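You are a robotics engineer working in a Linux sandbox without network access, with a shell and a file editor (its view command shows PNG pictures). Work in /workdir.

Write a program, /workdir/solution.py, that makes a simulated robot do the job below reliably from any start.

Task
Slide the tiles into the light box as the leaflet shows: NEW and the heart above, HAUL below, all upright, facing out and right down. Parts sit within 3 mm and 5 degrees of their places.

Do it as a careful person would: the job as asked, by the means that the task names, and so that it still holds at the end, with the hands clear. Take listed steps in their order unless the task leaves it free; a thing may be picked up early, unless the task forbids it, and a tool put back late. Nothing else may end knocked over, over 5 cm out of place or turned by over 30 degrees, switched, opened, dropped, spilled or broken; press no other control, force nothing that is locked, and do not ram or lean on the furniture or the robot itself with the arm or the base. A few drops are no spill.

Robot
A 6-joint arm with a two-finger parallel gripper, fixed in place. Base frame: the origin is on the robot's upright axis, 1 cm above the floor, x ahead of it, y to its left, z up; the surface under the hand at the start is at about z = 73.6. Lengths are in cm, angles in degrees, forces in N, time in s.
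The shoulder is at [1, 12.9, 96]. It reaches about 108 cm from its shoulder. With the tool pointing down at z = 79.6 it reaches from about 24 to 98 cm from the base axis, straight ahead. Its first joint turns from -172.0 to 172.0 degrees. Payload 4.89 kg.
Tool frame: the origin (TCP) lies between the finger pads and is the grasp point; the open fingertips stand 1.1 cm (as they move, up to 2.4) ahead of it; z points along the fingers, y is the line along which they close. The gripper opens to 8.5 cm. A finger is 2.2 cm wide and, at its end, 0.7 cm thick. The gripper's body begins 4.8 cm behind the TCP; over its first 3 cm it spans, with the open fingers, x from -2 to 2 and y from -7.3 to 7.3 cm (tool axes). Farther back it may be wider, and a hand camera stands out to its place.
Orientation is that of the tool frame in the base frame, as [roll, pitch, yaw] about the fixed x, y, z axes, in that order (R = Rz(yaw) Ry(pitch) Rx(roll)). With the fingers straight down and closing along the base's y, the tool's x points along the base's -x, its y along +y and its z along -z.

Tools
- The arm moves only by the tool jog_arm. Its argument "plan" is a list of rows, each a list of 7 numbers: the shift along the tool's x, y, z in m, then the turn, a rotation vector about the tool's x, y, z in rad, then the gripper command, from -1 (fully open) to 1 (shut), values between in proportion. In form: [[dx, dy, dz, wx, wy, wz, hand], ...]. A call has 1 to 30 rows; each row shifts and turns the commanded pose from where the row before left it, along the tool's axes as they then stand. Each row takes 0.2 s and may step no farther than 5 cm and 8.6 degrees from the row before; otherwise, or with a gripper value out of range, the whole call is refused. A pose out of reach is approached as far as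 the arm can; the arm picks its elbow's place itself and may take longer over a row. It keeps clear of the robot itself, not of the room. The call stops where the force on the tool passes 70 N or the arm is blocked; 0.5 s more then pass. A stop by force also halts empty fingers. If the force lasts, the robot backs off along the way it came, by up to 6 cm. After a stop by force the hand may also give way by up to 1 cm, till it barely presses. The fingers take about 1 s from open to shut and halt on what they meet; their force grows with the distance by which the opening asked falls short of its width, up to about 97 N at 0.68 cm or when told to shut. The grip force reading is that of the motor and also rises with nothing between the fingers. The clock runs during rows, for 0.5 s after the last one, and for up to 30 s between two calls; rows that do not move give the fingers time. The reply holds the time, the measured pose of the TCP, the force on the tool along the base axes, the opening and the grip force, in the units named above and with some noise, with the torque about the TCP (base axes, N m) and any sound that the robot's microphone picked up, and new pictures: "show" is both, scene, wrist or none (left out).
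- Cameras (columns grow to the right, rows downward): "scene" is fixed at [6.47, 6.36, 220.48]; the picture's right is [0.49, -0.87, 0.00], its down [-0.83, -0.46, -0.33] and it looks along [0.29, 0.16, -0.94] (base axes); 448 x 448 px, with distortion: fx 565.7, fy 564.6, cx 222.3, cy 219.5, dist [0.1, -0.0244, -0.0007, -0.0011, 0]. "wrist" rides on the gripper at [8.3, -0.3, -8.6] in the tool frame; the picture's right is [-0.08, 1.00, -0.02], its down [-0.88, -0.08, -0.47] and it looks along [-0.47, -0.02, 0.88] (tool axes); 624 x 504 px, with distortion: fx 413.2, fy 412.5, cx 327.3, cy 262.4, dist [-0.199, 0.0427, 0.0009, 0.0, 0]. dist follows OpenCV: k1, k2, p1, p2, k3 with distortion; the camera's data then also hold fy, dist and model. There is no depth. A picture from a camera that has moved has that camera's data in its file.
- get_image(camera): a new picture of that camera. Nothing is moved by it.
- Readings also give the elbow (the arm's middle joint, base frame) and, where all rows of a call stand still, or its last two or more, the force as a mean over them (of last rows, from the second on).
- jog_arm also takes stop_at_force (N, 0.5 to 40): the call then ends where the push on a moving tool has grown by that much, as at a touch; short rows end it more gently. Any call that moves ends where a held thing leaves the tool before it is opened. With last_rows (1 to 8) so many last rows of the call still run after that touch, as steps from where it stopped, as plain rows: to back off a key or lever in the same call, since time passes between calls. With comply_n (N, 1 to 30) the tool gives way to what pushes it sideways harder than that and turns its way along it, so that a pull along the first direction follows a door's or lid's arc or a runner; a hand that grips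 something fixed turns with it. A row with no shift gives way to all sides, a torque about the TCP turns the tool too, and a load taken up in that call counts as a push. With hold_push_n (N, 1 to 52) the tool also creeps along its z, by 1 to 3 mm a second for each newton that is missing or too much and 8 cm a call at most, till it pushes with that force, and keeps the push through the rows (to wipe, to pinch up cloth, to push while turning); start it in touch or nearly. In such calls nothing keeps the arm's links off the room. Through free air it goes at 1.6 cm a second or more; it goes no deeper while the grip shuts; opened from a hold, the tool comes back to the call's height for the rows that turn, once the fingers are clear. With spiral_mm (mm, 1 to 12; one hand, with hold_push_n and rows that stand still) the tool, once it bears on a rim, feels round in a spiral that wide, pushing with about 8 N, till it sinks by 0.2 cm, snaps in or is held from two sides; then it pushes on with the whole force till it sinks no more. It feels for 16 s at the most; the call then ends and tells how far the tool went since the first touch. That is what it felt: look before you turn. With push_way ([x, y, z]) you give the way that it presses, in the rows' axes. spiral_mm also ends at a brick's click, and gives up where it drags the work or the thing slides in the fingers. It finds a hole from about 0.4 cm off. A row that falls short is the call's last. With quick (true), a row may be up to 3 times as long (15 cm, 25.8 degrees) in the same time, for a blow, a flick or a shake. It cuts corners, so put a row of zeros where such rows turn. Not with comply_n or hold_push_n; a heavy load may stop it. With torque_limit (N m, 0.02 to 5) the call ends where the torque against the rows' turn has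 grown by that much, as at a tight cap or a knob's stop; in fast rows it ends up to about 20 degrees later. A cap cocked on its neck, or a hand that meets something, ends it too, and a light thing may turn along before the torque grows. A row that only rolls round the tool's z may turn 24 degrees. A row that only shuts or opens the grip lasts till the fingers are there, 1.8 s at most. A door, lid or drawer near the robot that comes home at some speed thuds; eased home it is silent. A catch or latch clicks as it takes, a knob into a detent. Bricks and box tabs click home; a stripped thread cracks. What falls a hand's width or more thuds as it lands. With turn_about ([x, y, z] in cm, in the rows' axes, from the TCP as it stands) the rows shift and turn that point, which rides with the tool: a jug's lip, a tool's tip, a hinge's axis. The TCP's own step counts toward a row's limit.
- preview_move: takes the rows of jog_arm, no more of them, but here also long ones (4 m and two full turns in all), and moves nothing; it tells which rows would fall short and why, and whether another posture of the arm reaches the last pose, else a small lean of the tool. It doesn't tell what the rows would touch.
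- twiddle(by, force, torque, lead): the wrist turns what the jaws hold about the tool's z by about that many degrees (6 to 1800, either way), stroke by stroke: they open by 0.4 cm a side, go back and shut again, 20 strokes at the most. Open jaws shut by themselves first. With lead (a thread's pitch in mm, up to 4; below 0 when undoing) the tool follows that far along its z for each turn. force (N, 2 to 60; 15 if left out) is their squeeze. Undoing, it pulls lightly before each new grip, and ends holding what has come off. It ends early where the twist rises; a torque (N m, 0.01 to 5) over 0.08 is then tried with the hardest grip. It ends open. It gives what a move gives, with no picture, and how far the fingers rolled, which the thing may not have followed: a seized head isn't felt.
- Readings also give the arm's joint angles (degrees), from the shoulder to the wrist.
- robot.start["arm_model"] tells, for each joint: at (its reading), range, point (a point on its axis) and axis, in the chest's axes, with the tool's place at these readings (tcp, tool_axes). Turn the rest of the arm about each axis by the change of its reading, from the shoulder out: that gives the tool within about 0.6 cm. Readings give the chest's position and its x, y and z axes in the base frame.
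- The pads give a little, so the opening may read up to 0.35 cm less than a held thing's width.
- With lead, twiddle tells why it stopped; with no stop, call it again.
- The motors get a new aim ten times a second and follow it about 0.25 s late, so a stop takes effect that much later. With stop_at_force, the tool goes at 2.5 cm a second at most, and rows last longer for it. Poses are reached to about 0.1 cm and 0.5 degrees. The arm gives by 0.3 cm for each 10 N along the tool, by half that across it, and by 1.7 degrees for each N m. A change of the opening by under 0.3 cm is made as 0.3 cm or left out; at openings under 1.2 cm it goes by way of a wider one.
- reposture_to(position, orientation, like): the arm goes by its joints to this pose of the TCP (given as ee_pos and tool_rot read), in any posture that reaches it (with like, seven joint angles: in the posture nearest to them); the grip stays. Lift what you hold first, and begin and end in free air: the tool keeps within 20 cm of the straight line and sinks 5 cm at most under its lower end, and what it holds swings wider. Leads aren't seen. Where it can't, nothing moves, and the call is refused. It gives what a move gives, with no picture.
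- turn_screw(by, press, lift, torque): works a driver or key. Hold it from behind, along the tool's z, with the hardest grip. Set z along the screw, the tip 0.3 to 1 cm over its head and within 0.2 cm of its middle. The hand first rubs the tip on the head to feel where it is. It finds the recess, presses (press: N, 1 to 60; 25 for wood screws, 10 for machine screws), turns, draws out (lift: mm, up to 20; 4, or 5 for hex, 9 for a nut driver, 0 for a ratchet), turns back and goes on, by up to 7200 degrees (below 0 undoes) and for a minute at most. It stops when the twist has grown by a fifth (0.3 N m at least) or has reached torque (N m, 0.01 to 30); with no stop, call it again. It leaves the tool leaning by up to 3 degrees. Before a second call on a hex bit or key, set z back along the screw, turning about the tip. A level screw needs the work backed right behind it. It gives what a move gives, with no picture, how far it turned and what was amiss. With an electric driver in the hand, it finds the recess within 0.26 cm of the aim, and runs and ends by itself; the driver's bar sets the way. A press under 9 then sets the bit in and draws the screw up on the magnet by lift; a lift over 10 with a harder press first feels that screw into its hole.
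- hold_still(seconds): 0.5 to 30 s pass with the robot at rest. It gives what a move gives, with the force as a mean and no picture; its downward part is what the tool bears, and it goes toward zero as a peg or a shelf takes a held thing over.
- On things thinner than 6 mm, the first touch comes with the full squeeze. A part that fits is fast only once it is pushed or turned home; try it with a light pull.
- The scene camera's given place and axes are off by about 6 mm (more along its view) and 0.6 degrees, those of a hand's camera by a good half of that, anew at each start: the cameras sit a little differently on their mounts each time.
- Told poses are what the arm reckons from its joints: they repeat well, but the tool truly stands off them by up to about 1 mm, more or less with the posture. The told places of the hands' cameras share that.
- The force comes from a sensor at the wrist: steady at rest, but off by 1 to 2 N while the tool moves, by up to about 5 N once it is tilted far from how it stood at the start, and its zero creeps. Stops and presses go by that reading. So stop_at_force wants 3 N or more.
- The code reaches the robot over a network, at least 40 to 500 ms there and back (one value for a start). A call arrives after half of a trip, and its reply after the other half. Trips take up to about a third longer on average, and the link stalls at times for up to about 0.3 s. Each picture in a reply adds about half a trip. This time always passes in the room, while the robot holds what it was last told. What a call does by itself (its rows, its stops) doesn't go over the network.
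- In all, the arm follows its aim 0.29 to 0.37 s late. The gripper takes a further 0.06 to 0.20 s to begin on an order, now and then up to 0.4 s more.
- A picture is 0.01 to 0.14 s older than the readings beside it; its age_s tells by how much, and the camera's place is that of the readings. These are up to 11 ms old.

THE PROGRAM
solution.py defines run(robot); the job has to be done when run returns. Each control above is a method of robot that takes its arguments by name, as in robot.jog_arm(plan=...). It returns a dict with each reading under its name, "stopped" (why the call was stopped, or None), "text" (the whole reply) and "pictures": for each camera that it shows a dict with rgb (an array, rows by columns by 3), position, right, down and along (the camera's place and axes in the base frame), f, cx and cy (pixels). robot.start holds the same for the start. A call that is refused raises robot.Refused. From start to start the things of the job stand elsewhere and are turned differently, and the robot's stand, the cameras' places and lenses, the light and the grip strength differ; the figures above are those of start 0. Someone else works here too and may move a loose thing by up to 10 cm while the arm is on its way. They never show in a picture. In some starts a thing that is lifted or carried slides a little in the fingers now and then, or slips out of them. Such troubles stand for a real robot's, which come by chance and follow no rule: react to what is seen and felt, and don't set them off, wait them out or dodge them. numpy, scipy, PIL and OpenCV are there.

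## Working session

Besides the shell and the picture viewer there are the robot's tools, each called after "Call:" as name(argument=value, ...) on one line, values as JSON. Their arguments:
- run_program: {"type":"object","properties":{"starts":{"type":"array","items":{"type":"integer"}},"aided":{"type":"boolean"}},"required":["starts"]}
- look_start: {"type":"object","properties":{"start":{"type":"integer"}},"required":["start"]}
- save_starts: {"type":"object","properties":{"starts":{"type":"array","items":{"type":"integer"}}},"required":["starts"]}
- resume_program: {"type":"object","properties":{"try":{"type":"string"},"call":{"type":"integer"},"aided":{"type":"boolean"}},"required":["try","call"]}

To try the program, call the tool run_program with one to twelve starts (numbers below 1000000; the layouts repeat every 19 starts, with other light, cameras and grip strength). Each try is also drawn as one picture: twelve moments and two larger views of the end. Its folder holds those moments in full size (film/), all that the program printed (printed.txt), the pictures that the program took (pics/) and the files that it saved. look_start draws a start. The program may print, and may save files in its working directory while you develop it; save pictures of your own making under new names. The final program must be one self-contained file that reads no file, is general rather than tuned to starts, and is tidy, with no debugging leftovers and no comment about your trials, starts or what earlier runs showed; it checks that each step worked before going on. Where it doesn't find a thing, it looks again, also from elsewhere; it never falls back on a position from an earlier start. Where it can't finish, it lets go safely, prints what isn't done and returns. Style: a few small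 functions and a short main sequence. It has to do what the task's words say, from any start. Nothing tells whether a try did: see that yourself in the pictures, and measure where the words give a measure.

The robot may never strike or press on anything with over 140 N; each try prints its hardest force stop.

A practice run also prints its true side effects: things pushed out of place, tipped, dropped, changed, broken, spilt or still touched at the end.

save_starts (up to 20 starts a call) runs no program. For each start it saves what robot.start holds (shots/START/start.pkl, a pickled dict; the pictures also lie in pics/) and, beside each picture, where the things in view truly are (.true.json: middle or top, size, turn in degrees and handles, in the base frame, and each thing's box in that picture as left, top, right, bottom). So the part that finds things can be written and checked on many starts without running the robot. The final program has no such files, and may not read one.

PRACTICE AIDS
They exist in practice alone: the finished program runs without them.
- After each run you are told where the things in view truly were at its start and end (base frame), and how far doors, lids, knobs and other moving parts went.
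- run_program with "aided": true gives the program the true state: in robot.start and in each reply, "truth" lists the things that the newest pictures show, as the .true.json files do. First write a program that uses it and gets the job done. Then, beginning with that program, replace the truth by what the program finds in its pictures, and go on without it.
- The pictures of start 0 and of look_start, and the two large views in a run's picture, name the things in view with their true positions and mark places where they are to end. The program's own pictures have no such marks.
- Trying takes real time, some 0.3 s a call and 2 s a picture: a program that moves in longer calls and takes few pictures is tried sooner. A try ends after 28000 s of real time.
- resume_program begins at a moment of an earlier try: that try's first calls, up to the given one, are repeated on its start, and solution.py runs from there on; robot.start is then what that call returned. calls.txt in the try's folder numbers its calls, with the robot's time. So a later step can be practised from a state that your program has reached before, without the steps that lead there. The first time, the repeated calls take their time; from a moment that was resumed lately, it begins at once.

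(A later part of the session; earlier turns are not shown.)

Call:
run_program(starts=[2001,2004], aided=true)

```text
start 2001: the program ran to its end; ended at 3 s after 2 calls; force stops 0; side effects: none; picture: runs/015_start2001/film.png
truly, at the start (base frame, cm): light box middle [53.2, 39.1, 83.3], turned -49.0 degrees; letter n tile middle [89.0, 8.0, 79.6], turned 135.0 degrees; letter e tile middle [31.2, 54.2, 79.6], turned -52.0 degrees; letter w tile middle [80.6, 13.4, 79.6], turned -49.0 degrees; heart tile middle [44.4, 56.1, 79.6], turned 135.0 degrees; letter h tile middle [27.2, 61.5, 79.6], turned -45.0 degrees; letter a tile middle [90.5, 20.8, 79.6], turned -45.0 degrees; letter u tile middle [33.2, 67.5, 79.6], turned -45.0 degrees; letter l tile middle [103.1, 8.0, 79.6], turned 135.0 degrees; white carton front bottom flap middle [42.3, 50.4, 148.8], turned to 0.0 degrees (shut 90.0, open 0.0); white carton left bottom flap middle [42.0, 51.2, 149.5], turned to 0.0 degrees (shut 90.0, open 0.0)
truly, at the end (base frame, cm): light box middle [53.2, 39.1, 83.3], turned -49.0 degrees; letter n tile middle [89.0, 8.0, 79.6], turned 135.0 degrees; letter e tile middle [31.2, 54.2, 79.6], turned -52.0 degrees; letter w tile middle [80.6, 13.4, 79.6], turned -49.0 degrees; heart tile middle [44.4, 56.1, 79.6], turned 135.0 degrees; letter h tile middle [27.2, 61.5, 79.6], turned -45.0 degrees; letter a tile middle [90.5, 20.8, 79.6], turned -45.0 degrees; letter u tile middle [33.2, 67.5, 79.6], turned -45.0 degrees; letter l tile middle [103.1, 8.0, 79.6], turned 135.0 degrees
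truly, parts that move: white carton front bottom flap turns from 90 (shut) to 0 (open) degrees: 0 at the start, 0 to 0 on the way, 0 at the end; white carton left bottom flap turns from 90 (shut) to 0 (open) degrees: 0 at the start, 0 to 0 on the way, 0 at the end
Traceback (most recent call last):
  File "solution.py", line 910, in run
    try: _run(_Robot(robot))
         ~~~~^^^^^^^^^^^^^^^
  File "solution.py", line 918, in _run
    board = P(T['letter t tile']) @ place(-46.5, 6.5, -3.6); scene.room = ROOM.at(board)
              ~^^^^^^^^^^^^^^^^^
KeyError: 'letter t tile'

t 2.4 calls 2 cpu 0 MB 103 []

start 2004: the program ran to its end; ended at 1032 s after 619 calls; force stops 0; side effects: none; picture: runs/015_start2004/film.png
truly, at the start (base frame, cm): light box middle [47.7, 37.3, 83.0], turned -46.0 degrees; letter n tile middle [95.0, 6.4, 79.3], turned 126.0 degrees; letter e tile middle [30.4, 68.6, 79.3], turned 130.0 degrees; letter w tile middle [81.0, 4.7, 79.3], turned 130.0 degrees; heart tile middle [40.7, 56.3, 79.3], turned 130.0 degrees; letter h tile middle [75.9, 10.8, 79.3], turned 130.0 degrees; letter a tile middle [29.0, 57.0, 79.3], turned 130.0 degrees; letter u tile middle [23.9, 63.2, 79.3], turned 130.0 degrees; letter l tile middle [81.5, 16.0, 79.3], turned 129.0 degrees; letter o tile middle [35.5, 62.5, 79.3], turned -50.0 degrees
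truly, at the end (base frame, cm): light box middle [47.7, 37.3, 83.0], turned -46.0 degrees; letter n tile middle [95.0, 6.4, 79.3], turned 126.0 degrees; letter e tile middle [30.4, 68.6, 79.3], turned 130.0 degrees; letter w tile middle [81.0, 4.7, 79.3], turned 130.0 degrees; heart tile middle [40.7, 56.3, 79.3], turned 130.0 degrees; letter h tile middle [59.8, -2.1, 78.4], turned 131.0 degrees; letter a tile middle [29.0, 57.0, 79.3], turned 130.0 degrees; letter u tile middle [23.9, 63.2, 79.3], turned 130.0 degrees; letter l tile middle [81.5, 16.0, 79.3], turned 129.0 degrees; letter t tile middle [86.1, -1.5, 79.3], turned -50.0 degrees
A f1.03/-0.9:0>2>2 f0.99/-0.9:0>0>0 E1.14/-0.9:0>1>1 E1.14/-0.9:1>90>90 E1.12/-0.9:0>1>1 f1.01/-0.9:0>2>2 e1.04/-0.9:0>0>0
B e1.09/-0.8:2>2>2 f0.96/-0.8:0>0>0 f1.02/-0.8:0>0>0 E1.10/-0.7:0>0>1 f0.95/-0.8:0>5>90 e0.98/-0.8:2>90>90
C f1.03/-0.9:0>0>0 e0.94/-0.9:1>90>90 f0.97/-0.9:0>0>0 f0.99/-0.9:0>0>90 E0.99/-0.9:1>90>90 E1.08/-0.9:10>90>90
D e0.99/-0.9:0>90>90 E1.01/-0.8:2>90>90 e1.03/-0.9:0>0>0 E1.08/-0.9:0>0>0 E0.98/-0.8:1>90>90 E1.06/-0.9:0>0>0
E E1.01/-0.9:0>0>0 E1.01/-0.9:1>0>1 f0.95/-0.9:0>0>0 e1.05/-0.9:0>90>90 E1.01/-0.9:0>0>0 f0.99/-0.9:0>0>0
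F e1.01/-0.9:0>0>0 f1.01/-0.8:0>0>90 e1.02/-0.9:90>90>90 E1.20/-0.9:1>90>90 e0.88/-0.9:0>0>0 f0.91/-0.8:0>0>0
t 1032.0 calls 502 cpu 6 MB 112 []
```

```bash
cd /workdir && wc -l src/*.py && cat src/a_geo.py src/b_see.py
```

```text
  178 src/a_geo.py
  158 src/b_see.py
  161 src/c_arm.py
  150 src/d_find.py
  204 src/e_job.py
  851 total
"""Slide the letter tiles into the light box: NEW and the heart above, HAUL below.

Things are found by fitting block models to the edges in wrist pictures. A tile that can't go straight
into its slot (far away, fallen or unread) is first stood on the free desk. Units: cm, degrees, N.
"""
import copy
from contextlib import suppress
from itertools import islice, product

import cv2
import numpy as np
from numpy.linalg import inv, norm
from scipy.optimize import least_squares
from scipy.spatial.transform import Rotation


class Failure(Exception):
    """The job can't be finished."""


class Setback(Failure):
    """A step didn't work, but may be tried again."""


# ---------------------------------------------------------------- geometry

def place(x=0, y=0, z=0, yaw=0, pitch=0, roll=0):
    """A 4x4 pose, or a stack of them if the arguments are arrays."""
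    values = np.stack(np.broadcast_arrays(x, y, z, roll, pitch, yaw), -1).astype(float)
    pose = np.tile(np.eye(4), values.shape[:-1] + (1, 1))
    pose[..., :3, :3] = Rotation.from_euler('xyz', values[..., 3:], degrees=True).as_matrix()
    pose[..., :3, 3] = values[..., :3]
    return pose


def apply(pose, points):
    return np.asarray(points) @ pose[..., :3, :3].swapaxes(-1, -2) + pose[..., None, :3, 3]


def turn_of(pose):
    return Rotation.from_matrix(pose[..., :3, :3]).as_rotvec()


def grid(*axes):
    return np.stack(np.meshgrid(*axes, indexing='ij'), -1).reshape(-1, len(axes)).astype(float)


def unit(vector):
    return vector / (norm(vector, axis=-1, keepdims=True) + 1e-9)


def bearing(vector):
    return np.degrees(np.arctan2(vector[1], vector[0]))


def wrap(angle):
    return (angle + 180) % 360 - 180


def ramp(value, zero, one):
    return np.clip((value - zero) / (one - zero), 0, 1)


def apart(pose, other):
    """How far a tile's corners lie apart between two poses."""
    corners = grid((-2.5, 2.5), 0, (-3.6, 3.6))
    return norm(apply(pose, corners) - apply(other, corners), axis=-1).max(-1)


class Body:
    """A rigid thing made of blocks (x0, x1, y0, y1, z0, z1), with points along their edges."""

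    def __init__(self, blocks, step):
        self.blocks, self.pose = np.sort(np.reshape(blocks, (-1, 3, 2))), np.eye(4)
        self.letter, self.views = None, []
        points, along = [], []
        for block in self.blocks:
            for axis, (low, high) in enumerate(block):
                ticks = np.linspace(low, high, 2 * int((high - low) / step) + 3)[1::2]
                points.append(grid(*block[:axis], ticks, *block[axis + 1:]))
                along.append(np.tile(np.eye(3)[axis], (len(points[-1]), 1)))
        self.points, self.along = np.concatenate(points), np.concatenate(along)

    def at(self, pose):
        body = copy.copy(self)
        body.pose = pose
        return body

    def distance(self, points):
        local = apply(inv(self.pose), points)[:, None]
        beyond = np.maximum(self.blocks[..., 0] - local, local - self.blocks[..., 1])
        return (norm(np.maximum(beyond, 0), axis=2) + np.minimum(beyond.max(2), 0)).min(1)

    def gap(self, other):
        return min(a.distance(apply(b.pose, b.points)).min() for a, b in ((self, other), (other, self)))

    def hides(self, eye, points, reach=0.995):
        """Whether the body cuts the lines of sight from the eye to the points."""
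        local = apply(inv(self.pose), np.vstack([eye, points]))
        cuts = (self.blocks - local[0, :, None]).T[..., None] / (local[1:] - local[0] + 1e-9).T[:, None]
        enter, leave = cuts.min(0).max(0), cuts.max(0).min(0)
        return ((0 < enter) & (enter < np.minimum(leave, reach))).any(0)

    def outline(self, eye):
        """Edge points on the silhouette (own frame) and the way outward at each (base frame)."""
        points = apply(self.pose, self.points)
        side = np.cross(unit(points - eye), self.along @ self.pose[:3, :3].T)
        left, right = (self.hides(eye, points + 0.01 * way * unit(side), 9) for way in (-1, 1))
        keep = (left != right) & (norm(side, axis=1) > 0.2)
        return self.points[keep], (unit(side) * np.where(left, 1, -1)[:, None])[keep]


def rim(xs, ys, zs, inset, count):
    """For points round a rectangle: each point, one a little along the rim and one inside it."""
    corners = grid(xs, ys, zs)[[0, 1, 3, 2], None]
    sides = np.roll(corners, -1, 0) - corners
    points = corners + sides * np.linspace(0, 1, 2 * count + 1)[1::2, None]
    return np.reshape([points, points + 0.1 * unit(sides), points + inset * unit(np.roll(sides, -1, 0))], (3, -1, 3))


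def glyph(stroke, width=4, height=25):
    """A dark letter on white, drawn from a stroke of x, y pairs. All in mm, at 2 pixels a mm."""
    canvas = np.full((76, 80), 255, np.uint8)
    points = np.int32(np.reshape(stroke, (-1, 2)) * (2, -2) + (40, height))
    cv2.polylines(canvas[38 - height:38 + height], [points], False, 0, 2 * width)
    return cv2.GaussianBlur(np.float32(canvas), (0, 0), 2.5)


def fingertip(width):
    """How far the fingertips stand ahead of the TCP at this opening."""
    return np.sqrt(5.715 ** 2 - (width / 2 - 0.5) ** 2) - 3.3


# ---------------------------------------------------------------- the things (x right, y back, z up)

TILE = Body([(-2.5, 2.5, -0.15, 0.15, -3.6, 3.6)], 0.4)
BOX = Body([(-12.55, 12.55, -5.82, 5.7, 0.3, 1.15), (-11.97, 11.97, -3.8, 4.68, 1.15, 7.38),
            (-11.97, 11.97, 1.2, 4.68, 7.38, 14.58), (-12, 12, -4.5, -3.8, 1.15, 2.8), (-12, 12, 0.5, 1.2, 8.8, 10)]
           + [(x - 0.6, x + 0.6, y, y + 0.7, z, z + 4.5)
              for x in np.arange(-2, 3) * 5.7 for y, z in ((-4.5, 2.8), (0.5, 10))], 0.6)
BOARD = Body([(-57.5, 57.5, -17.5, 17.5, -0.01, 0)], 1)
SHEET = Body([(-21, 21, 0, 0.4, 0, 29.7)], 1)
LEAFLET = Body([(-21, 21, 0, 18, -0.7, 29.7)], 1)
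# From the board's middle: the desk, the board's two wings, two walls, the cabinet, the shelf and the racks' rails.
ROOM = Body([(-60, 58, -43, 18, -9, -1.35), (-57.5, 7, -17.5, 18, -9, -0.45), (25, 58, -17.5, 18, -9, -0.45),
             (-120, 70, 17.5, 40, -9, 90), (57.5, 80, -70, 18, -9, 90), (-120, -59, -47, 18, -9, 22),
             (-120, 58, -34, 18, 67, 90)]
            + [(x - 11.1, x + 11.1, y + 0.35 * side, y + 1.2 * side, -1, 1.2)
               for x, y in ((-35, -13), (-35, -4.5), (38.5, -6.5), (38.5, 3.5)) for side in (-1, 1)], 200)

TILE_RIM = rim((-2.5, 2.5), 0, (-0.8, 3.6), 0.7, 5)[:, :15]  # without the foot, which a rack may hide
BOX_RIM = np.hstack([rim((-12, 12), (1.2, 4.7), 14.6, 1.2, 5), rim((-12, 12), (-3.8, 1.2), 7.4, 1.2, 5),
                     rim((-12.6, 12.6), (-5.8, 5.8), 0, 1.2, 5)])
BOARD_RIM = rim((-57.5, 57.5), (-17.5, 17.5), 0, 2.5, 12)
LEAFLET_RIM = rim((-21, 21), 0, (0, 29.7), 0.8, 12)

GLYPHS = {
    'N': glyph([-8, -13, -8, 13, 8, -13, 8, 13]),
    'E': glyph([9, 10.5, -7, 10.5, -7, 0, 8, 0, -7, 0, -7, -10.5, 9, -10.5]),
    'W': glyph([-14.5, 13, -7.5, -13, 0, 13, 7.5, -13, 14.5, 13]),
    'heart': glyph([-9, 7, 0, -4, 9, 7, 0, 2, -9, 7], 17, 36),
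    'H': glyph([-8, -13, -8, 13, -8, 0, 8, 0, 8, 13, 8, -13]),
    'A': glyph([-10, -13, 0, 13, 10, -13, 6, -4, -6, -4]),
    'U': glyph([-8, 13, -8, -5, -5, -10, 0, -11, 5, -10, 8, -5, 8, 13]),
    'L': glyph([-6, 13, -6, -10.5, 8, -10.5]),
    'O': glyph(10.5 * place(yaw=np.arange(0, 361, 20))[:, :2, 0], 4, 28),
    'T': glyph([-9, 10.5, 9, 10.5, 0, 10.5, 0, -13]),
}
# Where each tile sits in the box, in the leaflet's order.
SEATS = {letter: place(5.7 * (column - 1.5), y, z)
         for row, y, z in ((('N', 'E', 'W', 'heart'), 1, 13), (('H', 'A', 'U', 'L'), -4, 5.8))
         for column, letter in enumerate(row)}
SLOT_DEPTH = 5.2
# How and where a tile can rest, from the board's middle: upright on the board, flat on the desk, on its side.
STANDS, BEDS = place((34, 28, 40, 46, -53), -15.3), place((30, 18, 42, -30), -25, -0.9)
RESTS = ((STANDS, place(z=3.6)), (BEDS, place(z=0.15, roll=(-90, 90))), (STANDS, place(z=2.5, pitch=(-90, 90))))
ATTEMPTS = 20  # per tile
PLAY = 1.3  # how much wider than a tile the jaws open
from a_geo import *


# ---------------------------------------------------------------- pictures

class View:
    """A wrist picture. All views share the correction of the camera's mount and its white point."""
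    mount, white = np.eye(4), np.full(3, 220.0)

    def __init__(self, picture, hand):
        self.lens, self.hand = picture, hand
        self.rgb = cv2.GaussianBlur(np.float32(picture['rgb']), (0, 0), 0.7)
        self.told = place(*picture['position'])
        self.told[:3, :3] = np.transpose([picture[axis] for axis in ('right', 'down', 'along')])

    @property
    def eye(self):
        return (self.told @ View.mount)[:3, 3]

    def project(self, points):
        k1, k2, p1, p2 = self.lens['dist'][:4]
        local = apply(inv(self.told @ View.mount), np.reshape(points, (-1, 3)))
        x, y = np.clip(local[:, :2] / np.maximum(local[:, 2:], 1e-3), -2, 2).T
        r2 = x * x + y * y
        gain = np.where(r2 < 1.8, 1 + k1 * r2 + k2 * r2 * r2 + 2 * p1 * y + 2 * p2 * x, 2)
        column = self.lens['f'] * (x * gain + p2 * r2) + self.lens['cx']
        row = self.lens['fy'] * (y * gain + p1 * r2) + self.lens['cy']
        return np.stack([column, row], -1).reshape(np.shape(points)[:-1] + (2,))

    def frames(self, pixels):
        middle = np.array(self.rgb.shape[1::-1]) / 2
        return (abs(pixels[..., 0] - middle[0]) < middle[0] - 5) & (abs(pixels[..., 1] - middle[1]) < middle[1] - 5)

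    def hidden(self, points, things):
        return np.any([body.hides(self.eye, points) for body in things], 0)

    def sees(self, points, things):
        return self.frames(self.project(points)) & ~self.hidden(points, [self.hand, *things])

    def sample(self, pixels):
        return cv2.remap(self.rgb, np.float32(pixels), None, cv2.INTER_LINEAR, borderMode=cv2.BORDER_REPLICATE)

    def lookup(self, image, pixels):
        framed = self.frames(pixels)
        index = np.rint(pixels * framed[..., None]).astype(int)
        return image[index[..., 1], index[..., 0]] * framed

    def colour(self, name):
        """Per pixel: 1 for the named colour, -1 for one that rules it out, 0 for neither."""
        red, green, blue = np.log((cv2.GaussianBlur(self.rgb, (0, 0), 1.2) + 1) / View.white).transpose(2, 0, 1)
        rosy, woody = ramp(red - green, 0.13, 0.22), ramp(green - blue, 0.11, 0.19)
        light = ramp(green, -1, -0.75)
        return {'black': 1 - 2 * light, 'white': light * (1 - 2 * np.maximum(rosy, woody)),
                'pink': light * (rosy * (1 - woody) * (red - green < 0.45) - woody)}[name]

    def edges(self, blur):
        """Strength and direction (as a doubled complex angle) of the edges near each pixel."""
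        gy, gx = np.gradient(cv2.GaussianBlur(self.rgb, (0, 0), 1), axis=(0, 1))
        field = ((gx + 1j * gy) ** 2).sum(2) / (cv2.dilate((gx * gx + gy * gy).sum(2), np.ones((5, 5))) + 25)
        return cv2.GaussianBlur(np.dstack([field.real, field.imag]), (0, 0), blur) @ (blur, blur * 1j)

    def match(self, body, others, reach):
        """Points of the body's visible outline, the edge pixels found for them, their normals and distances."""
        local, outward = body.outline(self.eye)
        points = apply(body.pose, local)
        seen = self.sees(points + 0.2 * outward, others) & self.sees(points - 0.1 * outward, others)
        pixels = self.project(points)
        along = unit(self.project(points + 0.01 * np.cross(unit(points - self.eye), outward)) - pixels)
        normal = along[:, ::-1] * (1, -1)
        steps = np.arange(-reach - 1, reach + 1.1, 0.25)
        across = pixels[:, None] + steps[:, None] * normal[:, None]
        profile = np.mean([self.sample(across + shift * along[:, None]) for shift in range(-2, 3)], 0)
        dark = body.blocks is BOX.blocks
        if not dark:  # a white thing differs from its background in hue more surely than in brightness
            profile = 130 * np.log(profile + 50)
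            profile += 6 * (profile - profile.mean(2, keepdims=True))
        drop, steps = profile[:, :-8] - profile[:, 8:], steps[5:-5]
        shade = drop.mean(2, keepdims=True)
        strength = norm(drop - 0.6 * shade * ((shade < 0) != dark), axis=2)
        middle = strength[:, 1:-1]
        peaks = (middle >= strength[:, :-2]) & (middle > strength[:, 2:]) & (middle > np.maximum(8, 0.25 * middle.max(1, keepdims=True)))
        offset = steps[(peaks * np.sqrt(middle) * np.exp(-(steps / reach) ** 2)).argmax(1)]
        return local[seen], (pixels + offset[:, None] * normal)[seen], (normal * peaks.any(1)[:, None])[seen], offset[seen]


def fit(body, views, others, give, reaches, calibrate=False):
    """Move the body, by about give per axis, till its outline lies on the edges in the views."""
    start, mount = body.pose, View.mount

    def misfit(change):
        body.pose = start @ place(*change[:6] * give)
        if calibrate:
            View.mount = mount @ place(*change[6:])
        return np.concatenate([0.3 * change] + [((view.project(apply(body.pose, local)) - pixels) * normal).sum(1)
                                                for view, (local, pixels, normal, _) in zip(views, matches)])

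    change = np.zeros(12 if calibrate else 6)
    for reach in reaches:
        matches = [view.match(body, others, reach) for view in views]
        change = least_squares(misfit, change, loss='cauchy', f_scale=reach / 4, max_nfev=12).x
        misfit(change)


def support(body, views, others):
    """The share of the body's visible outline that lies on edges in the views."""
    offsets = np.concatenate([view.match(body, others, 7)[3] for view in views])
    return np.sum(abs(offsets) < 1.6) / (len(offsets) + 8)


def search(face, colour, views, others, poses, give, blur, taken=()):
    """Yield the poses at which a face of this colour shows its rim best, leaving out places that are taken."""
    maps = [(view, view.colour(colour), view.edges(blur)) for view in views]

    def score(poses):
        points = apply(poses, face[:, None])
        normals = poses[:, :3, :3] @ unit(np.cross(*(face[1:, 0] - face[0, 0])))
        total, count = np.zeros(len(poses)), np.ones(len(poses))
        for view, tint, edges in maps:
            facing = ramp(abs((unit(view.eye - poses[:, :3, 3]) * normals).sum(1)), 0.05, 0.4)
            shown = facing * view.frames(view.project(points[0])).mean(1) * ~view.hidden(poses[:, :3, 3], others)
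            on, beside, within = view.project(points[:, shown > 0])
            edge = -(view.lookup(edges, on) * (unit(beside - on) @ (1, -1j)) ** 2).real
            inside, clutter = view.lookup(tint, within), 0.3 * abs(view.lookup(edges, within))
            total[shown > 0] += facing[shown > 0] * (inside * np.where(inside > 0, edge - clutter, 0.7)).mean(1)
            count += shown
        return total / count

    scores = np.concatenate([score(part) for part in np.array_split(poses, len(poses) // 500 + 1)])
    marks, random = apply(poses, face[0, ::5]), np.random.default_rng(0)
    while scores.max(initial=0) > 0.02:
        alike = norm(marks - marks[scores.argmax()], axis=2).max(1) < 4 * give[0]
        best = poses[alike][np.argsort(-scores[alike])[:8]]
        for shrink in np.geomspace(1, 0.2, 7):
            jitter = random.normal(size=(30 * len(best), 6)) * give * shrink
            tries = np.concatenate([best, best.repeat(30, 0) @ place(*jitter.T)])
            best = tries[np.argsort(-score(tries))[:8]]
        yield best[0]
        scores[np.any([alike] + [body.distance(poses[:, :3, 3]) < 1.5 for body in taken], 0)] = 0


def legible(pose, eye):
    """Whether a letter on a face at this pose is big enough to read from the eye."""
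    sight = eye - pose[:3, 3]
    return -sight @ pose[:3, 1] > 0.009 * (sight ** 2).sum(-1)


def read(pose, views, others):
    """Every letter's match with a face at this pose, best first: (score, letter, height error)."""
    face = grid(np.arange(2.3, -2.26, -0.05), -0.15, np.arange(-2.3, 2.26, 0.05))[:, ::-1].reshape(92, 92, 3)
    matches = []
    for view in views:
        if legible(pose, view.eye) and view.sees(apply(pose, grid((-1.2, 0, 1.2), -0.2, (-1.2, 0, 1.2))), others).all():
            patch = view.sample(view.project(apply(pose, face)))[..., 1]
            patch = patch / np.float32(np.percentile(patch, 85, axis=1, keepdims=True) + 1)
            for letter, template in GLYPHS.items():
                _, score, _, (_, row) = cv2.minMaxLoc(cv2.matchTemplate(patch, template, cv2.TM_CCOEFF_NORMED))
                matches.append((score * ramp(patch.std(), 0.05, 0.1), letter, (8 - row) * 0.05))
    return sorted(matches, reverse=True)
```

```bash
cd /workdir && cat src/c_arm.py src/d_find.py
```

```text
from b_see import *


# ---------------------------------------------------------------- the arm

class Arm:
    """Moves the hand, and what it holds, round the things that the scene knows."""

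    def __init__(self, robot, scene):
        model, chest = robot.start['arm_model'], np.array(robot.start['chest position'])
        joints = [i for i, (low, high) in enumerate(model['range']) if high > low]
        self.zero, self.limits, self.axes = (np.array(model[key], float)[joints] for key in ('at', 'range', 'axis'))
        self.limits += (10, -10)
        self.limits[1, 0] = -13  # leaning farther back, the upper arm nears the robot's body
        self.pivots, self.home = np.array(model['point'])[joints] + chest, place(*(model['tcp'] + chest))
        self.home[:3, :3] = np.transpose(model['tool_axes'])
        self.robot, self.scene, self.held = robot, scene, None
        self.note(robot.start)
        self.aim, self.opening = self.pose, 8.5
        self.camera = apply(inv(self.pose), [robot.start['pictures']['wrist']['position']])[0]

    def note(self, reply):
        self.pose, self.width = place(*reply['ee_pos'], *reply['tool_rot'][::-1]), reply['gripper_width']

    def hand(self, width):
        tip, (x, y, z) = fingertip(width), self.camera
        fingers = [(-half, half, side * width / 2, side * (width / 2 + thick), tip - back, tip - front)
                   for side in (-1, 1) for half, thick, front, back in ((1.1, 0.8, 0, 2), (1.2, 1.5, 2, 4), (2, 3.6, 4, 6.5))]
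        return Body(fingers + [(-2.1, 2.1, -7.3, 7.3, -8, tip - 6.5), (-4.2, 4.2, -6, 6, -18, -7),
                               (2, x + 3, y - 3, y + 3, z - 5, z + 1.2)], 1)

    def chain(self, angles):
        """The tool's pose and each joint's pivot and axis at these joint angles."""
        moved, pivots, axes = np.eye(4), [], []
        for pivot, axis, angle in zip(self.pivots, self.axes, np.radians(angles - self.zero)):
            pivots.append(moved[:3, :3] @ pivot + moved[:3, 3])
            axes.append(moved[:3, :3] @ axis)
            moved[:3, :3] = moved[:3, :3] @ cv2.Rodrigues(axis * angle)[0]
            moved[:3, 3] = pivots[-1] - moved[:3, :3] @ pivot
        return moved @ self.home, np.array(pivots), np.array(axes)

    def solve(self, pose):
        """Joint angles for a pose of the tool, and whether they reach it within their limits."""
        swing = bearing(pose[:, 3]) - 10
        angles = np.array([swing, 10, 85, 95, 90, wrap(swing + 90 - bearing(pose[:, 1]))])
        for _ in range(16):
            tool, pivots, axes = self.chain(angles)
            error = np.r_[(pose - tool)[:3, 3] / 30, cv2.Rodrigues(pose[:3, :3] @ tool[:3, :3].T)[0][:, 0]]
            if abs(error).max() < 1e-3:
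                return angles, np.all((self.limits[:, 0] < angles) & (angles < self.limits[:, 1]))
            rates = np.c_[np.cross(axes, tool[:3, 3] - pivots) / 30, axes]
            change = np.degrees(np.linalg.solve(rates @ rates.T + 1e-4 * np.eye(6), rates @ error))
            angles += change * min(1, 20 / abs(change).max())
            angles[2], angles[5] = max(angles[2], 5), wrap(angles[5])
        return angles, False

    def clears(self, pose, parts, things, margin):
        """Whether the tool can take this pose with its parts and the wrist clear of the things."""
        angles, reached = self.solve(pose)
        return reached and all(
            thing.distance(self.chain(angles)[1][2:]).min() > 7
            and all(part.at(pose @ part.pose).gap(thing) > margin for part in parts) for thing in things)

    def line(self, start, goal, step):
        """Poses along a straight line, spinning the way round that the last joint allows."""
        first, last = self.solve(start)[0], self.solve(goal)[0]
        spin = wrap(bearing(goal[:, 1]) - bearing(start[:, 1]))
        spin += 360 * round((last[0] - last[5] - first[0] + first[5] - spin) / 360)
        lean, shift = turn_of(inv(start) @ place(yaw=-spin) @ goal), (goal - start)[:3, 3]
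        count = int(max(norm(shift) / step, (abs(spin) + np.degrees(norm(lean))) / 8)) + 1
        share = np.minimum(np.arange(1, count + 2) / count, 1)
        poses = place(yaw=spin * share) @ start
        poses[:, :3, :3] = poses[:, :3, :3] @ Rotation.from_rotvec(np.outer(share, lean)).as_matrix()
        poses[:, :3, 3] = start[:3, 3] + np.outer(share, shift)
        return poses

    def follow(self, poses, **options):
        """Run through the poses; False if a touch or a limit ends it early."""
        steps = inv(np.concatenate([[self.aim], poses[:-1]])) @ poses
        rows = np.c_[steps[:, :3, 3] / 100, turn_of(steps), np.full(len(steps), 1 - self.opening / 4.25)].round(7)
        for first in range(0, len(rows), 30):
            reply = self.robot.jog_arm(plan=rows[first:first + 30].tolist(), **options)
            self.note(reply)
            short = reply['stopped'] or 'out of reach' in reply['text']
            self.aim = self.pose if short else poses[first:first + 30][-1]
            if self.held and (self.width < self.opening + 0.1 or 'left the tool' in reply['text']):
                self.scene.sink(self.let_go())
                raise Setback('the tile is not in the fingers')
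            if short:
                return False
        return True

    def go(self, goal, step=2, **options):
        return self.follow(self.line(self.aim, goal, step), **options)

    def trim(self):
        """Take out what the measured pose lacks of the aim."""
        goal, self.aim = self.aim, self.pose
        self.go(goal)

    def jaws(self, opening):
        self.opening = opening
        self.go(self.aim)

    def let_go(self):
        """Open the jaws and draw them back. The tile is a loose one again."""
        tile, self.held = self.held.at(self.pose @ self.held.pose), None
        self.scene.tiles.append(tile)
        self.scene.released = tile.pose
        self.jaws(min(self.width + PLAY, 8.5))
        self.go(place(z=2) @ self.aim @ place(z=-6))
        return tile

    def above(self, pose):
        """A pose at travelling height over this one, nearer in or farther out if it has to be."""
        rise = max(self.scene.room.pose[2, 3] + 28 - pose[2, 3], 0)
        raised = [place(*(out * unit(pose[:2, 3])), rise) @ pose for out in (0, -3, 3, -6, 6, -9, 9)]
        return next((high for high in raised if self.solve(high)[1]), raised[0])

    def route(self, goal):
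        """A free path to the goal: straight, over the top, or by way of the middle of the arm's reach."""
        parts = [self.hand(max(self.opening, self.width))] + ([self.held] if self.held else [])
        ends = [self.above(self.aim), self.above(goal)]
        hubs = [place(*(62 * unit(end[:2, 3])), end[2, 3], bearing(end[:, 1]) - 90, 180) for end in ends]
        ways = [(1.2, []), *product((1.2, -0.3), (ends, [ends[0], *hubs, ends[1]]))]
        for room, stops in ways[bool(self.held):]:
            poses = np.concatenate([self.line(a, b, 4) for a, b in zip([self.aim, *stops], [*stops, goal])])
            gone, left = (norm((poses - end)[:, :3, 3], axis=1) for end in (self.aim, goal))
            margins = np.minimum(np.minimum(gone - 2, left) / 4, room)
            if all(self.clears(pose, parts, self.scene.things(), margin) for pose, margin in zip(poses[1:], margins[1:])):
                return poses
        return None

    def travel(self, goal):
        poses = self.route(goal)
        if poses is None or not self.follow(poses):
            raise Setback('the way is not free')

    def picture(self):
        self.go(self.aim)
        return View(self.robot.get_image(camera='wrist')['pictures']['wrist'], self.hand(self.width).at(self.pose))

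    def look(self, target, wish, subject=None, face=None):
        """A list with a picture of the target from about target + wish, or an empty one if there is no such view."""
        azimuth, polar, scale, yaw = grid(range(0, 360, 15), range(2, 60, 6), (0.85, 1, 1.3), range(0, 360, 30)).T
        back = place(yaw=azimuth, pitch=polar)[:, :3, 2]
        eyes, poses = target + back * scale[:, None] * norm(wish), place(yaw=yaw, pitch=180)
        gaze = poses[:, :3, :3] @ unit(np.array([-0.35, 0, 1]))
        lean = np.arccos(np.clip(-(gaze * back).sum(1), -1, 1))
        poses[:, :3, :3] = Rotation.from_rotvec(unit(np.cross(back, gaze)) * lean[:, None]).as_matrix() @ poses[:, :3, :3]
        poses[:, :3, 3] = eyes - poses[:, :3, :3] @ self.camera
        off = norm(eyes - target - wish, axis=1)
        cost = off + 8 * lean + abs(wrap(yaw + 90 - bearing(self.aim[:, 1]))) / 60
        usable = (off < 1.2 * norm(wish)) & (lean < 0.8) & (face is None or legible(face, eyes))
        for spot in target + grid((-1, 1), (-1, 1), 0.5) if face is None else apply(face, grid((-1.5, 1.5), -0.2, (-1.5, 1.5))):
            usable &= ~np.any([thing.hides(spot, eyes) for thing in self.scene.things(subject)], 0)
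        self.opening, hand = 8.5, [self.hand(8.5)]
        for pose in poses[usable][np.argsort(cost[usable])]:
            if self.clears(pose, hand, self.scene.things(), 2) and (path := self.route(pose)) is not None:
                return [self.picture()] if self.follow(path) else []
        return []
from c_arm import *


# ---------------------------------------------------------------- finding things

class Scene:
    """What has been found so far."""

    def __init__(self):
        self.room = self.leaflet = self.box = None
        self.tiles, self.seated, self.misses, self.released = [], [], [], np.eye(4)

    def missing(self):
        return len(GLYPHS) - len(self.tiles) - len(self.seated)

    def seat(self, letter):
        return self.box.pose @ SEATS[letter]

    def sink(self, tile):
        """Expect a falling tile on whatever is under it."""
        while tile.pose[2, 3] > self.room.pose[2, 3] + 3.7 and min(tile.gap(self.box), tile.gap(self.leaflet)) > 0:
            tile.pose = place(z=-0.2) @ tile.pose

    def things(self, but=None):
        seated = [TILE.at(self.seat(letter)) for letter in self.seated]
        return [thing for thing in (self.room, self.leaflet, self.box, *self.tiles, *seated) if thing not in (None, but)]


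def find_one(name, model, face, colour, views, poses, give, others):
    """The best supported placing of a model, starting from these poses."""
    found = [model.at(pose) for pose in islice(search(face, colour, views, [], poses, give, 7), 8)]
    for body in found:
        fit(body, views, others, give, (14, 9, 5, 3))
    if not found:
        raise Setback(f'the {name} is not in sight')
    return max(found, key=lambda body: support(body, views, others))


def find_fixtures(scene, views):
    """Find the board, which places the furniture, and the leaflet and the light box."""
    spots = place(*grid(range(35, 90, 2), range(5, 70, 2), 75, range(-75, -10, 4)).T)
    board = find_one('board', BOARD, BOARD_RIM, 'pink', views, spots, (1.5, 1.5, 1, 2, 0, 0), []).pose
    spots = board @ place(*grid(np.arange(-40, 40, 1.5), np.arange(-36, 12, 1.5), 0, range(0, 360, 8)).T)
    box = find_one('light box', BOX, BOX_RIM, 'black', views, spots, (1, 1, 1, 5, 0, 0), [])
    spots = board @ place(*grid(np.arange(-45, 45, 1.5), np.arange(-15, 9, 1.5), 0.6, range(-20, 21, 5), 0, -30).T)
    leaflet = find_one('leaflet', SHEET, LEAFLET_RIM, 'white', views, spots, (0.7, 0.7, 0.2, 1, 0, 0), [box])
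    scene.room, scene.leaflet, scene.box = ROOM.at(board), LEAFLET.at(leaflet.pose), box


def measure(scene, tile, views):
    """Fit a tile to the views, squared up if it stands or lies level. False unless two views show it."""
    free, others = tile.at(tile.pose), scene.things(tile)
    fit(free, views, others, (0.5, 0.5, 0.3, 4, 2, 2), (8, 5, 3))
    up = free.pose[2, :3]
    square = tile.at(free.pose @ place(0, 0, 0, *np.degrees(np.cross(up.round(), up))[::-1]))
    fit(square, views, others, (0.3, 0.3, 0.3, 0, 0, 0), (3, 2))
    for trial in (square, free) if abs(up).max() > np.cos(np.radians(3)) else (free,):
        if support(trial, views, others) > 0.7 and sum(support(trial, [view], others) > 0.6 for view in views) > 1:
            tile.pose = trial.pose
            return True
    return False


def name_tile(scene, tile, views):
    """Read the tile's letter if these views or its earlier ones show it, and turn its pose to match."""
    tile.views = tile.views + views
    readings = [(score - handicap, letter, tile.pose @ flip)
                for flip, handicap in ((place(), 0), (place(yaw=180), 0), (place(pitch=180), 0.06), (place(roll=180), 0.06))
                for score, letter, _ in read(tile.pose @ flip, tile.views, scene.things(tile))[:1]]
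    score, letter, pose = max(readings, key=lambda reading: reading[0], default=(0, None, None))
    if score > 0.8:
        tile.letter, tile.pose = letter, pose


def has_room(scene, tile):
    """Whether a tile can be here: in no other thing, no drawing on the leaflet and no window of the box."""
    middle, from_box = tile.pose[None, :3, 3], scene.box.distance(apply(tile.pose, tile.points))
    if scene.leaflet.distance(middle)[0] < 0.6 or from_box.min() < -0.2 and from_box.max() < 1:
        return False
    return all(tile.gap(thing) > -0.4 and norm(middle - thing.pose[:3, 3]) > 1.5 for thing in scene.things()) \
        and all(thing.distance(middle)[0] > 0 for thing in scene.things(scene.box))


def find_tiles(scene, views, points, turns):
    """Add the tiles that the views show with their upper part at one of the points, in about one of the turns."""
    points = points[np.all([thing.distance(points) > (0 if thing in (scene.room, scene.box) else 0.6) for thing in scene.things()], 0)]
    votes = [view.sees(points, scene.things()) * view.lookup(view.colour('white'), view.project(points)) for view in views]
    points = points[(np.sum(votes, 0) > 1.5) & (np.sum(np.less(votes, -0.5), 0) <= len(views) // 6)]
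    poses = np.reshape([place(*point) @ turns for point in points], (-1, 4, 4))
    found, wanted = [], scene.missing()
    for pose in islice(search(TILE_RIM, 'white', views, scene.things(), poses, (0.5, 0.5, 0.3, 7, 3, 3), 3, found), wanted + 18):
        tile = TILE.at(pose)
        if not (measure(scene, tile, views) and has_room(scene, tile)):
            continue
        top, moved = scene.released[:3, 2], unit((tile.pose - scene.released)[:3, 3] * (1, 1, 0))
        if tile.pose[:3, 2] @ (top + top[2] * moved) < 0:  # a fallen tile's upper end points away from where it stood
            tile.pose = tile.pose @ place(pitch=180)
        name_tile(scene, tile, views)
        scene.tiles.append(tile)
        found.append(tile)
        if not scene.missing():
            break


def look_round(arm, scene, spot, subject):
    """Look at a spot till the subject is measured. Failing that, forget tiles that are gone and find new ones."""
    views = []
    for wish in ((9, -13, 21), (-9, -13, 21), (0, -20, 28), (0, 4, 32)):
        views += arm.look(spot, scene.room.pose[:3, :3] @ wish, subject)
        if subject and len(views) > 1 and measure(scene, subject, views):
            return name_tile(scene, subject, views)
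    for tile in list(scene.tiles):
        in_view = sum(view.sees(apply(tile.pose, TILE_RIM[2]), scene.things(tile)).all() for view in views) > 2
        if tile is subject or in_view and not measure(scene, tile, views):
            scene.tiles.remove(tile)
    if views and scene.missing():
        ticks = np.arange(-14, 14.1, 0.8)
        points = grid(spot[0] + ticks, spot[1] + ticks, scene.room.pose[2, 3] + np.arange(-0.65, 22, 0.9))
        below = points - (0, 0, 5)
        points = points[np.min([scene.box.distance(points), scene.box.distance(below), below[:, 2] - scene.room.pose[2, 3]], 0) < 2.6]
        leans = place(0, 0, 0, *grid(range(0, 360, 15), 0, (5, 25, 50, 72, 90)).T)
        wedged = place(0, 0, -2.6, *grid(range(0, 360, 15), (30, 60)).T)
        find_tiles(scene, views, points, np.concatenate([leans @ place(z=-2.6), leans @ place(-2.6, 0, -1.5, 0, 90), wedged]))


def survey(arm, scene):
    """Look along the desk and round the box, calibrate the camera on the box and find the standing tiles."""
    for radius in (51, 54, 52):
        arm.opening, views = 8.5, []
        for pose in place(6, 0, 109, (13, 31, 49, 67, 85)) @ place(radius, pitch=162):
            arm.travel(pose) if scene.room else arm.go(pose, 4)
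            views.append(arm.picture())
        pixels = np.concatenate([view.rgb[::4, ::4].reshape(-1, 3) for view in views])
        View.white = np.median(pixels[pixels.min(1) >= np.percentile(pixels.min(1), 94)], 0)
        find_fixtures(scene, views)
        box, others = scene.box, scene.things(scene.box)[2:]
        close = [view for wish in ((0, -16, 24), (15, -6, 23), (0, 0, 27), (-15, -6, 23))
                 for view in arm.look(box.pose[:3, 3] + (0, 0, 9), box.pose[:3, :3] @ wish, box)]
        fit(box, views + close, others, (1, 1, 1, 3, 1, 1), (24, 16, 10, 6, 3, 2), calibrate=True)
        if len(close) > 2 and all(support(box, [view], others) > 0.55 for view in close):
            break
        View.mount = np.eye(4)
    else:
        raise Setback('the light box could not be measured')
    find_fixtures(scene, views + close)
    scene.box, scene.tiles, board = box, [], scene.room.pose
    views += close + [view for spot in apply(board, grid((44, 30, -35), -3, 4))
                      for view in arm.look(spot, board[:3, :3] @ (0, -20, 28))]
    points = apply(board, grid(np.arange(-58, 58, 0.7), np.arange(-40, 17, 0.7), 6.2))
    find_tiles(scene, views, points, place(z=-2.6, yaw=range(0, 180, 15)))
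```

```bash
cd /workdir && cat src/e_job.py
```

```text
from d_find import *


# ---------------------------------------------------------------- the job

def choose(arm, scene, letter):
    """The tile with this letter, reading unread tiles from their other side; else an unread one that is no spare."""
    def letters():
        return [tile.letter for tile in scene.tiles]

    for tile in scene.tiles:
        for face in (tile.pose, tile.pose @ place(yaw=180)):
            if tile.letter or letter in letters():
                break
            if all(score > 0.4 for score, _, _ in read(face, tile.views, scene.things(tile))[:1]):
                views = arm.look(face[:3, 3], (0, 0, 17) - 14 * face[:3, 1], tile, face)
                for other in scene.tiles:
                    name_tile(scene, other, views)
    spares_known = set(GLYPHS) <= {*SEATS, *letters()}
    unread = [tile for tile in scene.tiles if not tile.letter and (spares_known or tile.pose[2, 2] < 0.9)]
    unread.sort(key=lambda tile: tile.pose[2, 2])
    return next(iter([tile for tile in scene.tiles if tile.letter == letter] + unread), None)


def locate(arm, scene, letter):
    """The tile to take for this letter, freshly measured. Searches the desk from the hand outward if need be."""
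    spots = list(apply(scene.room.pose, grid(range(-45, 46, 18), (-5, -28), 2)))
    for _ in range(len(spots)):
        tile = choose(arm, scene, letter)
        spots.sort(key=lambda spot: norm(spot - arm.aim[:3, 3]))
        look_round(arm, scene, tile.pose[:3, 3] if tile else spots.pop(0), tile)
        if tile in scene.tiles and tile.letter in (letter, None):
            return tile
    raise Failure(f'the tile {letter} is not in sight')


def grips():
    """Ways to hold a tile, best first: (width, pose of the tool in the tile's frame). The first two suit the slots."""
    for lean, yaw in grid((0, 20, -20, 30, -30, 38, -38, 45, -45, 90, -90, 135, -135), (0, 180)):
        tip = place(pitch=lean)[:3, 2] * (1, 0, 1.6)
        yield 0.3, place(*tip, 0, lean) @ place(0, 0, fingertip(0.3), yaw, 180)
    for width, turn, end in ((5, 0, 2), (7.2, 90, 1.2)):
        for twist, lean, side, along, yaw in grid((0, 16, -16), (45, 55, 90, 78, 102, 65, 115, 135), (1, -1), (end, 0, -end), (-90, 90)):
            depth = 0.5 + width / 2 * abs(np.sin(np.radians(twist))) - 1.1 * abs(np.cos(np.radians(lean)))
            tip = place(pitch=turn) @ place(yaw=twist) @ place(0, side * depth, along, roll=side * lean)
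            yield width, tip @ place(0, 0, fingertip(width), side * yaw, 180)


def rests(arm, scene, width, tool, spots, stances):
    """Yield the poses on free spots in which a tile so held can be left."""
    for spot, yaw in product(spots, (0, 180, 30, 210, 330, 150, 60, 240, 300, 120, 90, 270)):
        for rest in np.reshape(scene.room.pose @ spot @ place(yaw=yaw) @ stances, (-1, 4, 4)):
            if (rest @ tool)[2, 2] < -0.55 and all(TILE.at(rest).gap(thing) > 5 for thing in scene.things(scene.room)) \
                    and all(arm.clears(rest @ tool @ place(z=-back), [arm.hand(width + PLAY)], scene.things(), -0.1) for back in (0, 7)):
                yield rest


def plans(arm, scene, tile):
    """Yield (width, tool, to_slot): grips that lead to the tile's slot, then those that lead to the desk."""
    def usable(grip):
        grasp, hand = tile.pose @ grip[1], [arm.hand(grip[0] + PLAY)]
        return grasp[2, 2] < -0.55 and all(apart(grasp, miss) > 0.8 for miss in scene.misses) and all(
            arm.clears(pose, hand, scene.things(tile), 0) for pose in (grasp, grasp @ place(z=-7), place(z=3) @ grasp))

    for width, tool in filter(usable, islice(grips(), 2 if tile.letter else 0)):
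        if arm.solve(scene.seat(tile.letter) @ tool)[1]:
            yield width, tool, True
    options = list(filter(usable, grips()))
    level = [(width, tool) for width, tool in options if width < 1 or abs(tile.pose @ tool)[2, 1] < 0.15]
    for choice, resting in product((level, options), RESTS):
        for width, tool in choice:
            for _ in islice(rests(arm, scene, width, tool, *resting), 1):
                yield width, tool, False


def pick(arm, scene, tile):
    """Lift the tile, with another grip after each miss. True if it is held fit for its slot."""
    width, tool, to_slot = next(plans(arm, scene, tile), (None, None, None))
    if not width:
        raise Setback('the tile is out of reach')
    scene.misses.append(tile.pose @ tool)
    arm.jaws(width + PLAY)
    arm.travel(tile.pose @ tool @ place(z=-7))
    view = arm.picture()
    if not measure(scene, tile, tile.views[-3:] + [view]) or support(tile, [view], scene.things(tile)) < 0.3:
        raise Setback('the tile is not where it was')
    grasp = tile.pose @ tool
    arm.go(grasp @ place(z=-3.5))
    arm.trim()
    arm.go(grasp, 0.3, stop_at_force=5)
    if apart(arm.aim, grasp) > 0.9:
        arm.go(grasp @ place(z=-7))
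        raise Setback('the fingers met something')
    arm.jaws(max(width - 0.7, 0))
    scene.tiles.remove(tile)
    arm.held = TILE.at(place(z=(inv(arm.pose) @ grasp)[2, 3]) @ inv(tool))
    arm.held.letter = tile.letter
    arm.go(place(z=3) @ arm.aim, 1)
    scene.misses.clear()
    return to_slot


def put_down(arm, scene):
    """Leave the held tile on a free spot, as nearly upright as the grip allows."""
    tool = inv(arm.held.pose)
    for resting in RESTS:
        for rest in rests(arm, scene, arm.width, tool, *resting):
            if (path := arm.route(place(z=2) @ rest @ tool)) is not None and arm.follow(path):
                arm.trim()
                arm.go(place(z=-3) @ arm.aim, 0.15, stop_at_force=4)
                arm.let_go()
                return
    raise Setback('there is no room to put the tile down')


def track_box(arm, scene):
    """Follow small shifts of the box. False if it isn't about where it was."""
    views, others, trial = [arm.picture()], scene.things(scene.box)[2:], BOX.at(scene.box.pose)
    fit(trial, views, others, (0.1, 0.1, 0, 0.3, 0, 0), (8, 5, 3))
    if support(trial, views, others) < 0.55:
        return False
    scene.box.pose = trial.pose
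    return True


def insert(arm, scene, letter):
    """Feel the held tile into its slot, lower it as far as the hand can go and let it slide home."""
    def at(depth, right=0, back=-0.2):
        return scene.seat(letter) @ place(right, back, SLOT_DEPTH - depth) @ inv(arm.held.pose)

    arm.travel(arm.above(at(-3)))
    depths = np.arange(-2, 1.7, 0.2)
    for right, back in grid((0, 0.25, -0.25), (-0.2, -0.32, -0.06)):
        if not track_box(arm, scene):
            break
        arm.go(at(-2.2, right, back))
        arm.trim()
        if arm.follow(at(depths, right, back + 0.15 * ramp(depths, 0.6, 1.4)), stop_at_force=9):
            arm.go(at(4.8 if SEATS[letter][2, 3] > 10 else 2.1, right, back + 0.15), 0.4, stop_at_force=9)
            if not track_box(arm, scene):
                break
            return arm.let_go()
        arm.go(at(-2.2, right, back))
    arm.go(arm.above(arm.aim))
    raise Setback('the slot is not where it was')


def unseated(arm, scene, letters):
    """Those of the letters that don't show upright in their windows, at the height of a tile that is right down."""
    def shows(letter):
        readings = read(scene.seat(letter), views, [])
        return any(score > 0.75 and shown == letter and rise < 0.21 for score, shown, rise in readings[:1])

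    for wish in ((0, -21, 19), (9, -19, 19), (-9, -19, 19)):
        views = arm.look(scene.box.pose[:3, 3] + (0, 0, 9), scene.box.pose[:3, :3] @ wish, scene.box) if letters else []
        letters = [letter for letter in letters if not shows(letter)]
    return letters


def attempt(arm, scene, letter):
    """Bring a tile one step nearer to its seat. Gives the tile once it is seen seated."""
    if arm.held:
        put_down(arm, scene)
        survey(arm, scene)
    tile = locate(arm, scene, letter)
    if apart(tile.pose, scene.seat(letter)) > 0.5:
        if not pick(arm, scene, tile):
            return put_down(arm, scene)
        tile = insert(arm, scene, letter)
    return None if unseated(arm, scene, [letter]) else tile


def fit_tile(arm, scene, letter):
    for _ in range(ATTEMPTS):
        try:
            if tile := attempt(arm, scene, letter):
                scene.tiles.remove(tile)
                return scene.seated.append(letter)
        except Setback as reason:
            print(f'{letter}: {reason}; trying again.')
    raise Failure(f'{letter} could not be fitted')


def withdraw(arm, scene):
    """Put down what the hand holds and raise it."""
    with suppress(Failure, arm.robot.Refused):
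        if arm.held:
            put_down(arm, scene)
        arm.travel(arm.above(arm.aim))


def run(robot):
    scene = Scene()
    arm = Arm(robot, scene)
    try:
        survey(arm, scene)
        for letter in SEATS:
            fit_tile(arm, scene, letter)
        missing = unseated(arm, scene, list(SEATS))
    except (Failure, robot.Refused) as reason:
        print(f'Stopped: {reason}.')
        missing = [letter for letter in SEATS if letter not in scene.seated]
    withdraw(arm, scene)
    print('Not done: ' + ', '.join(missing) if missing else 'All tiles are seated.')
```

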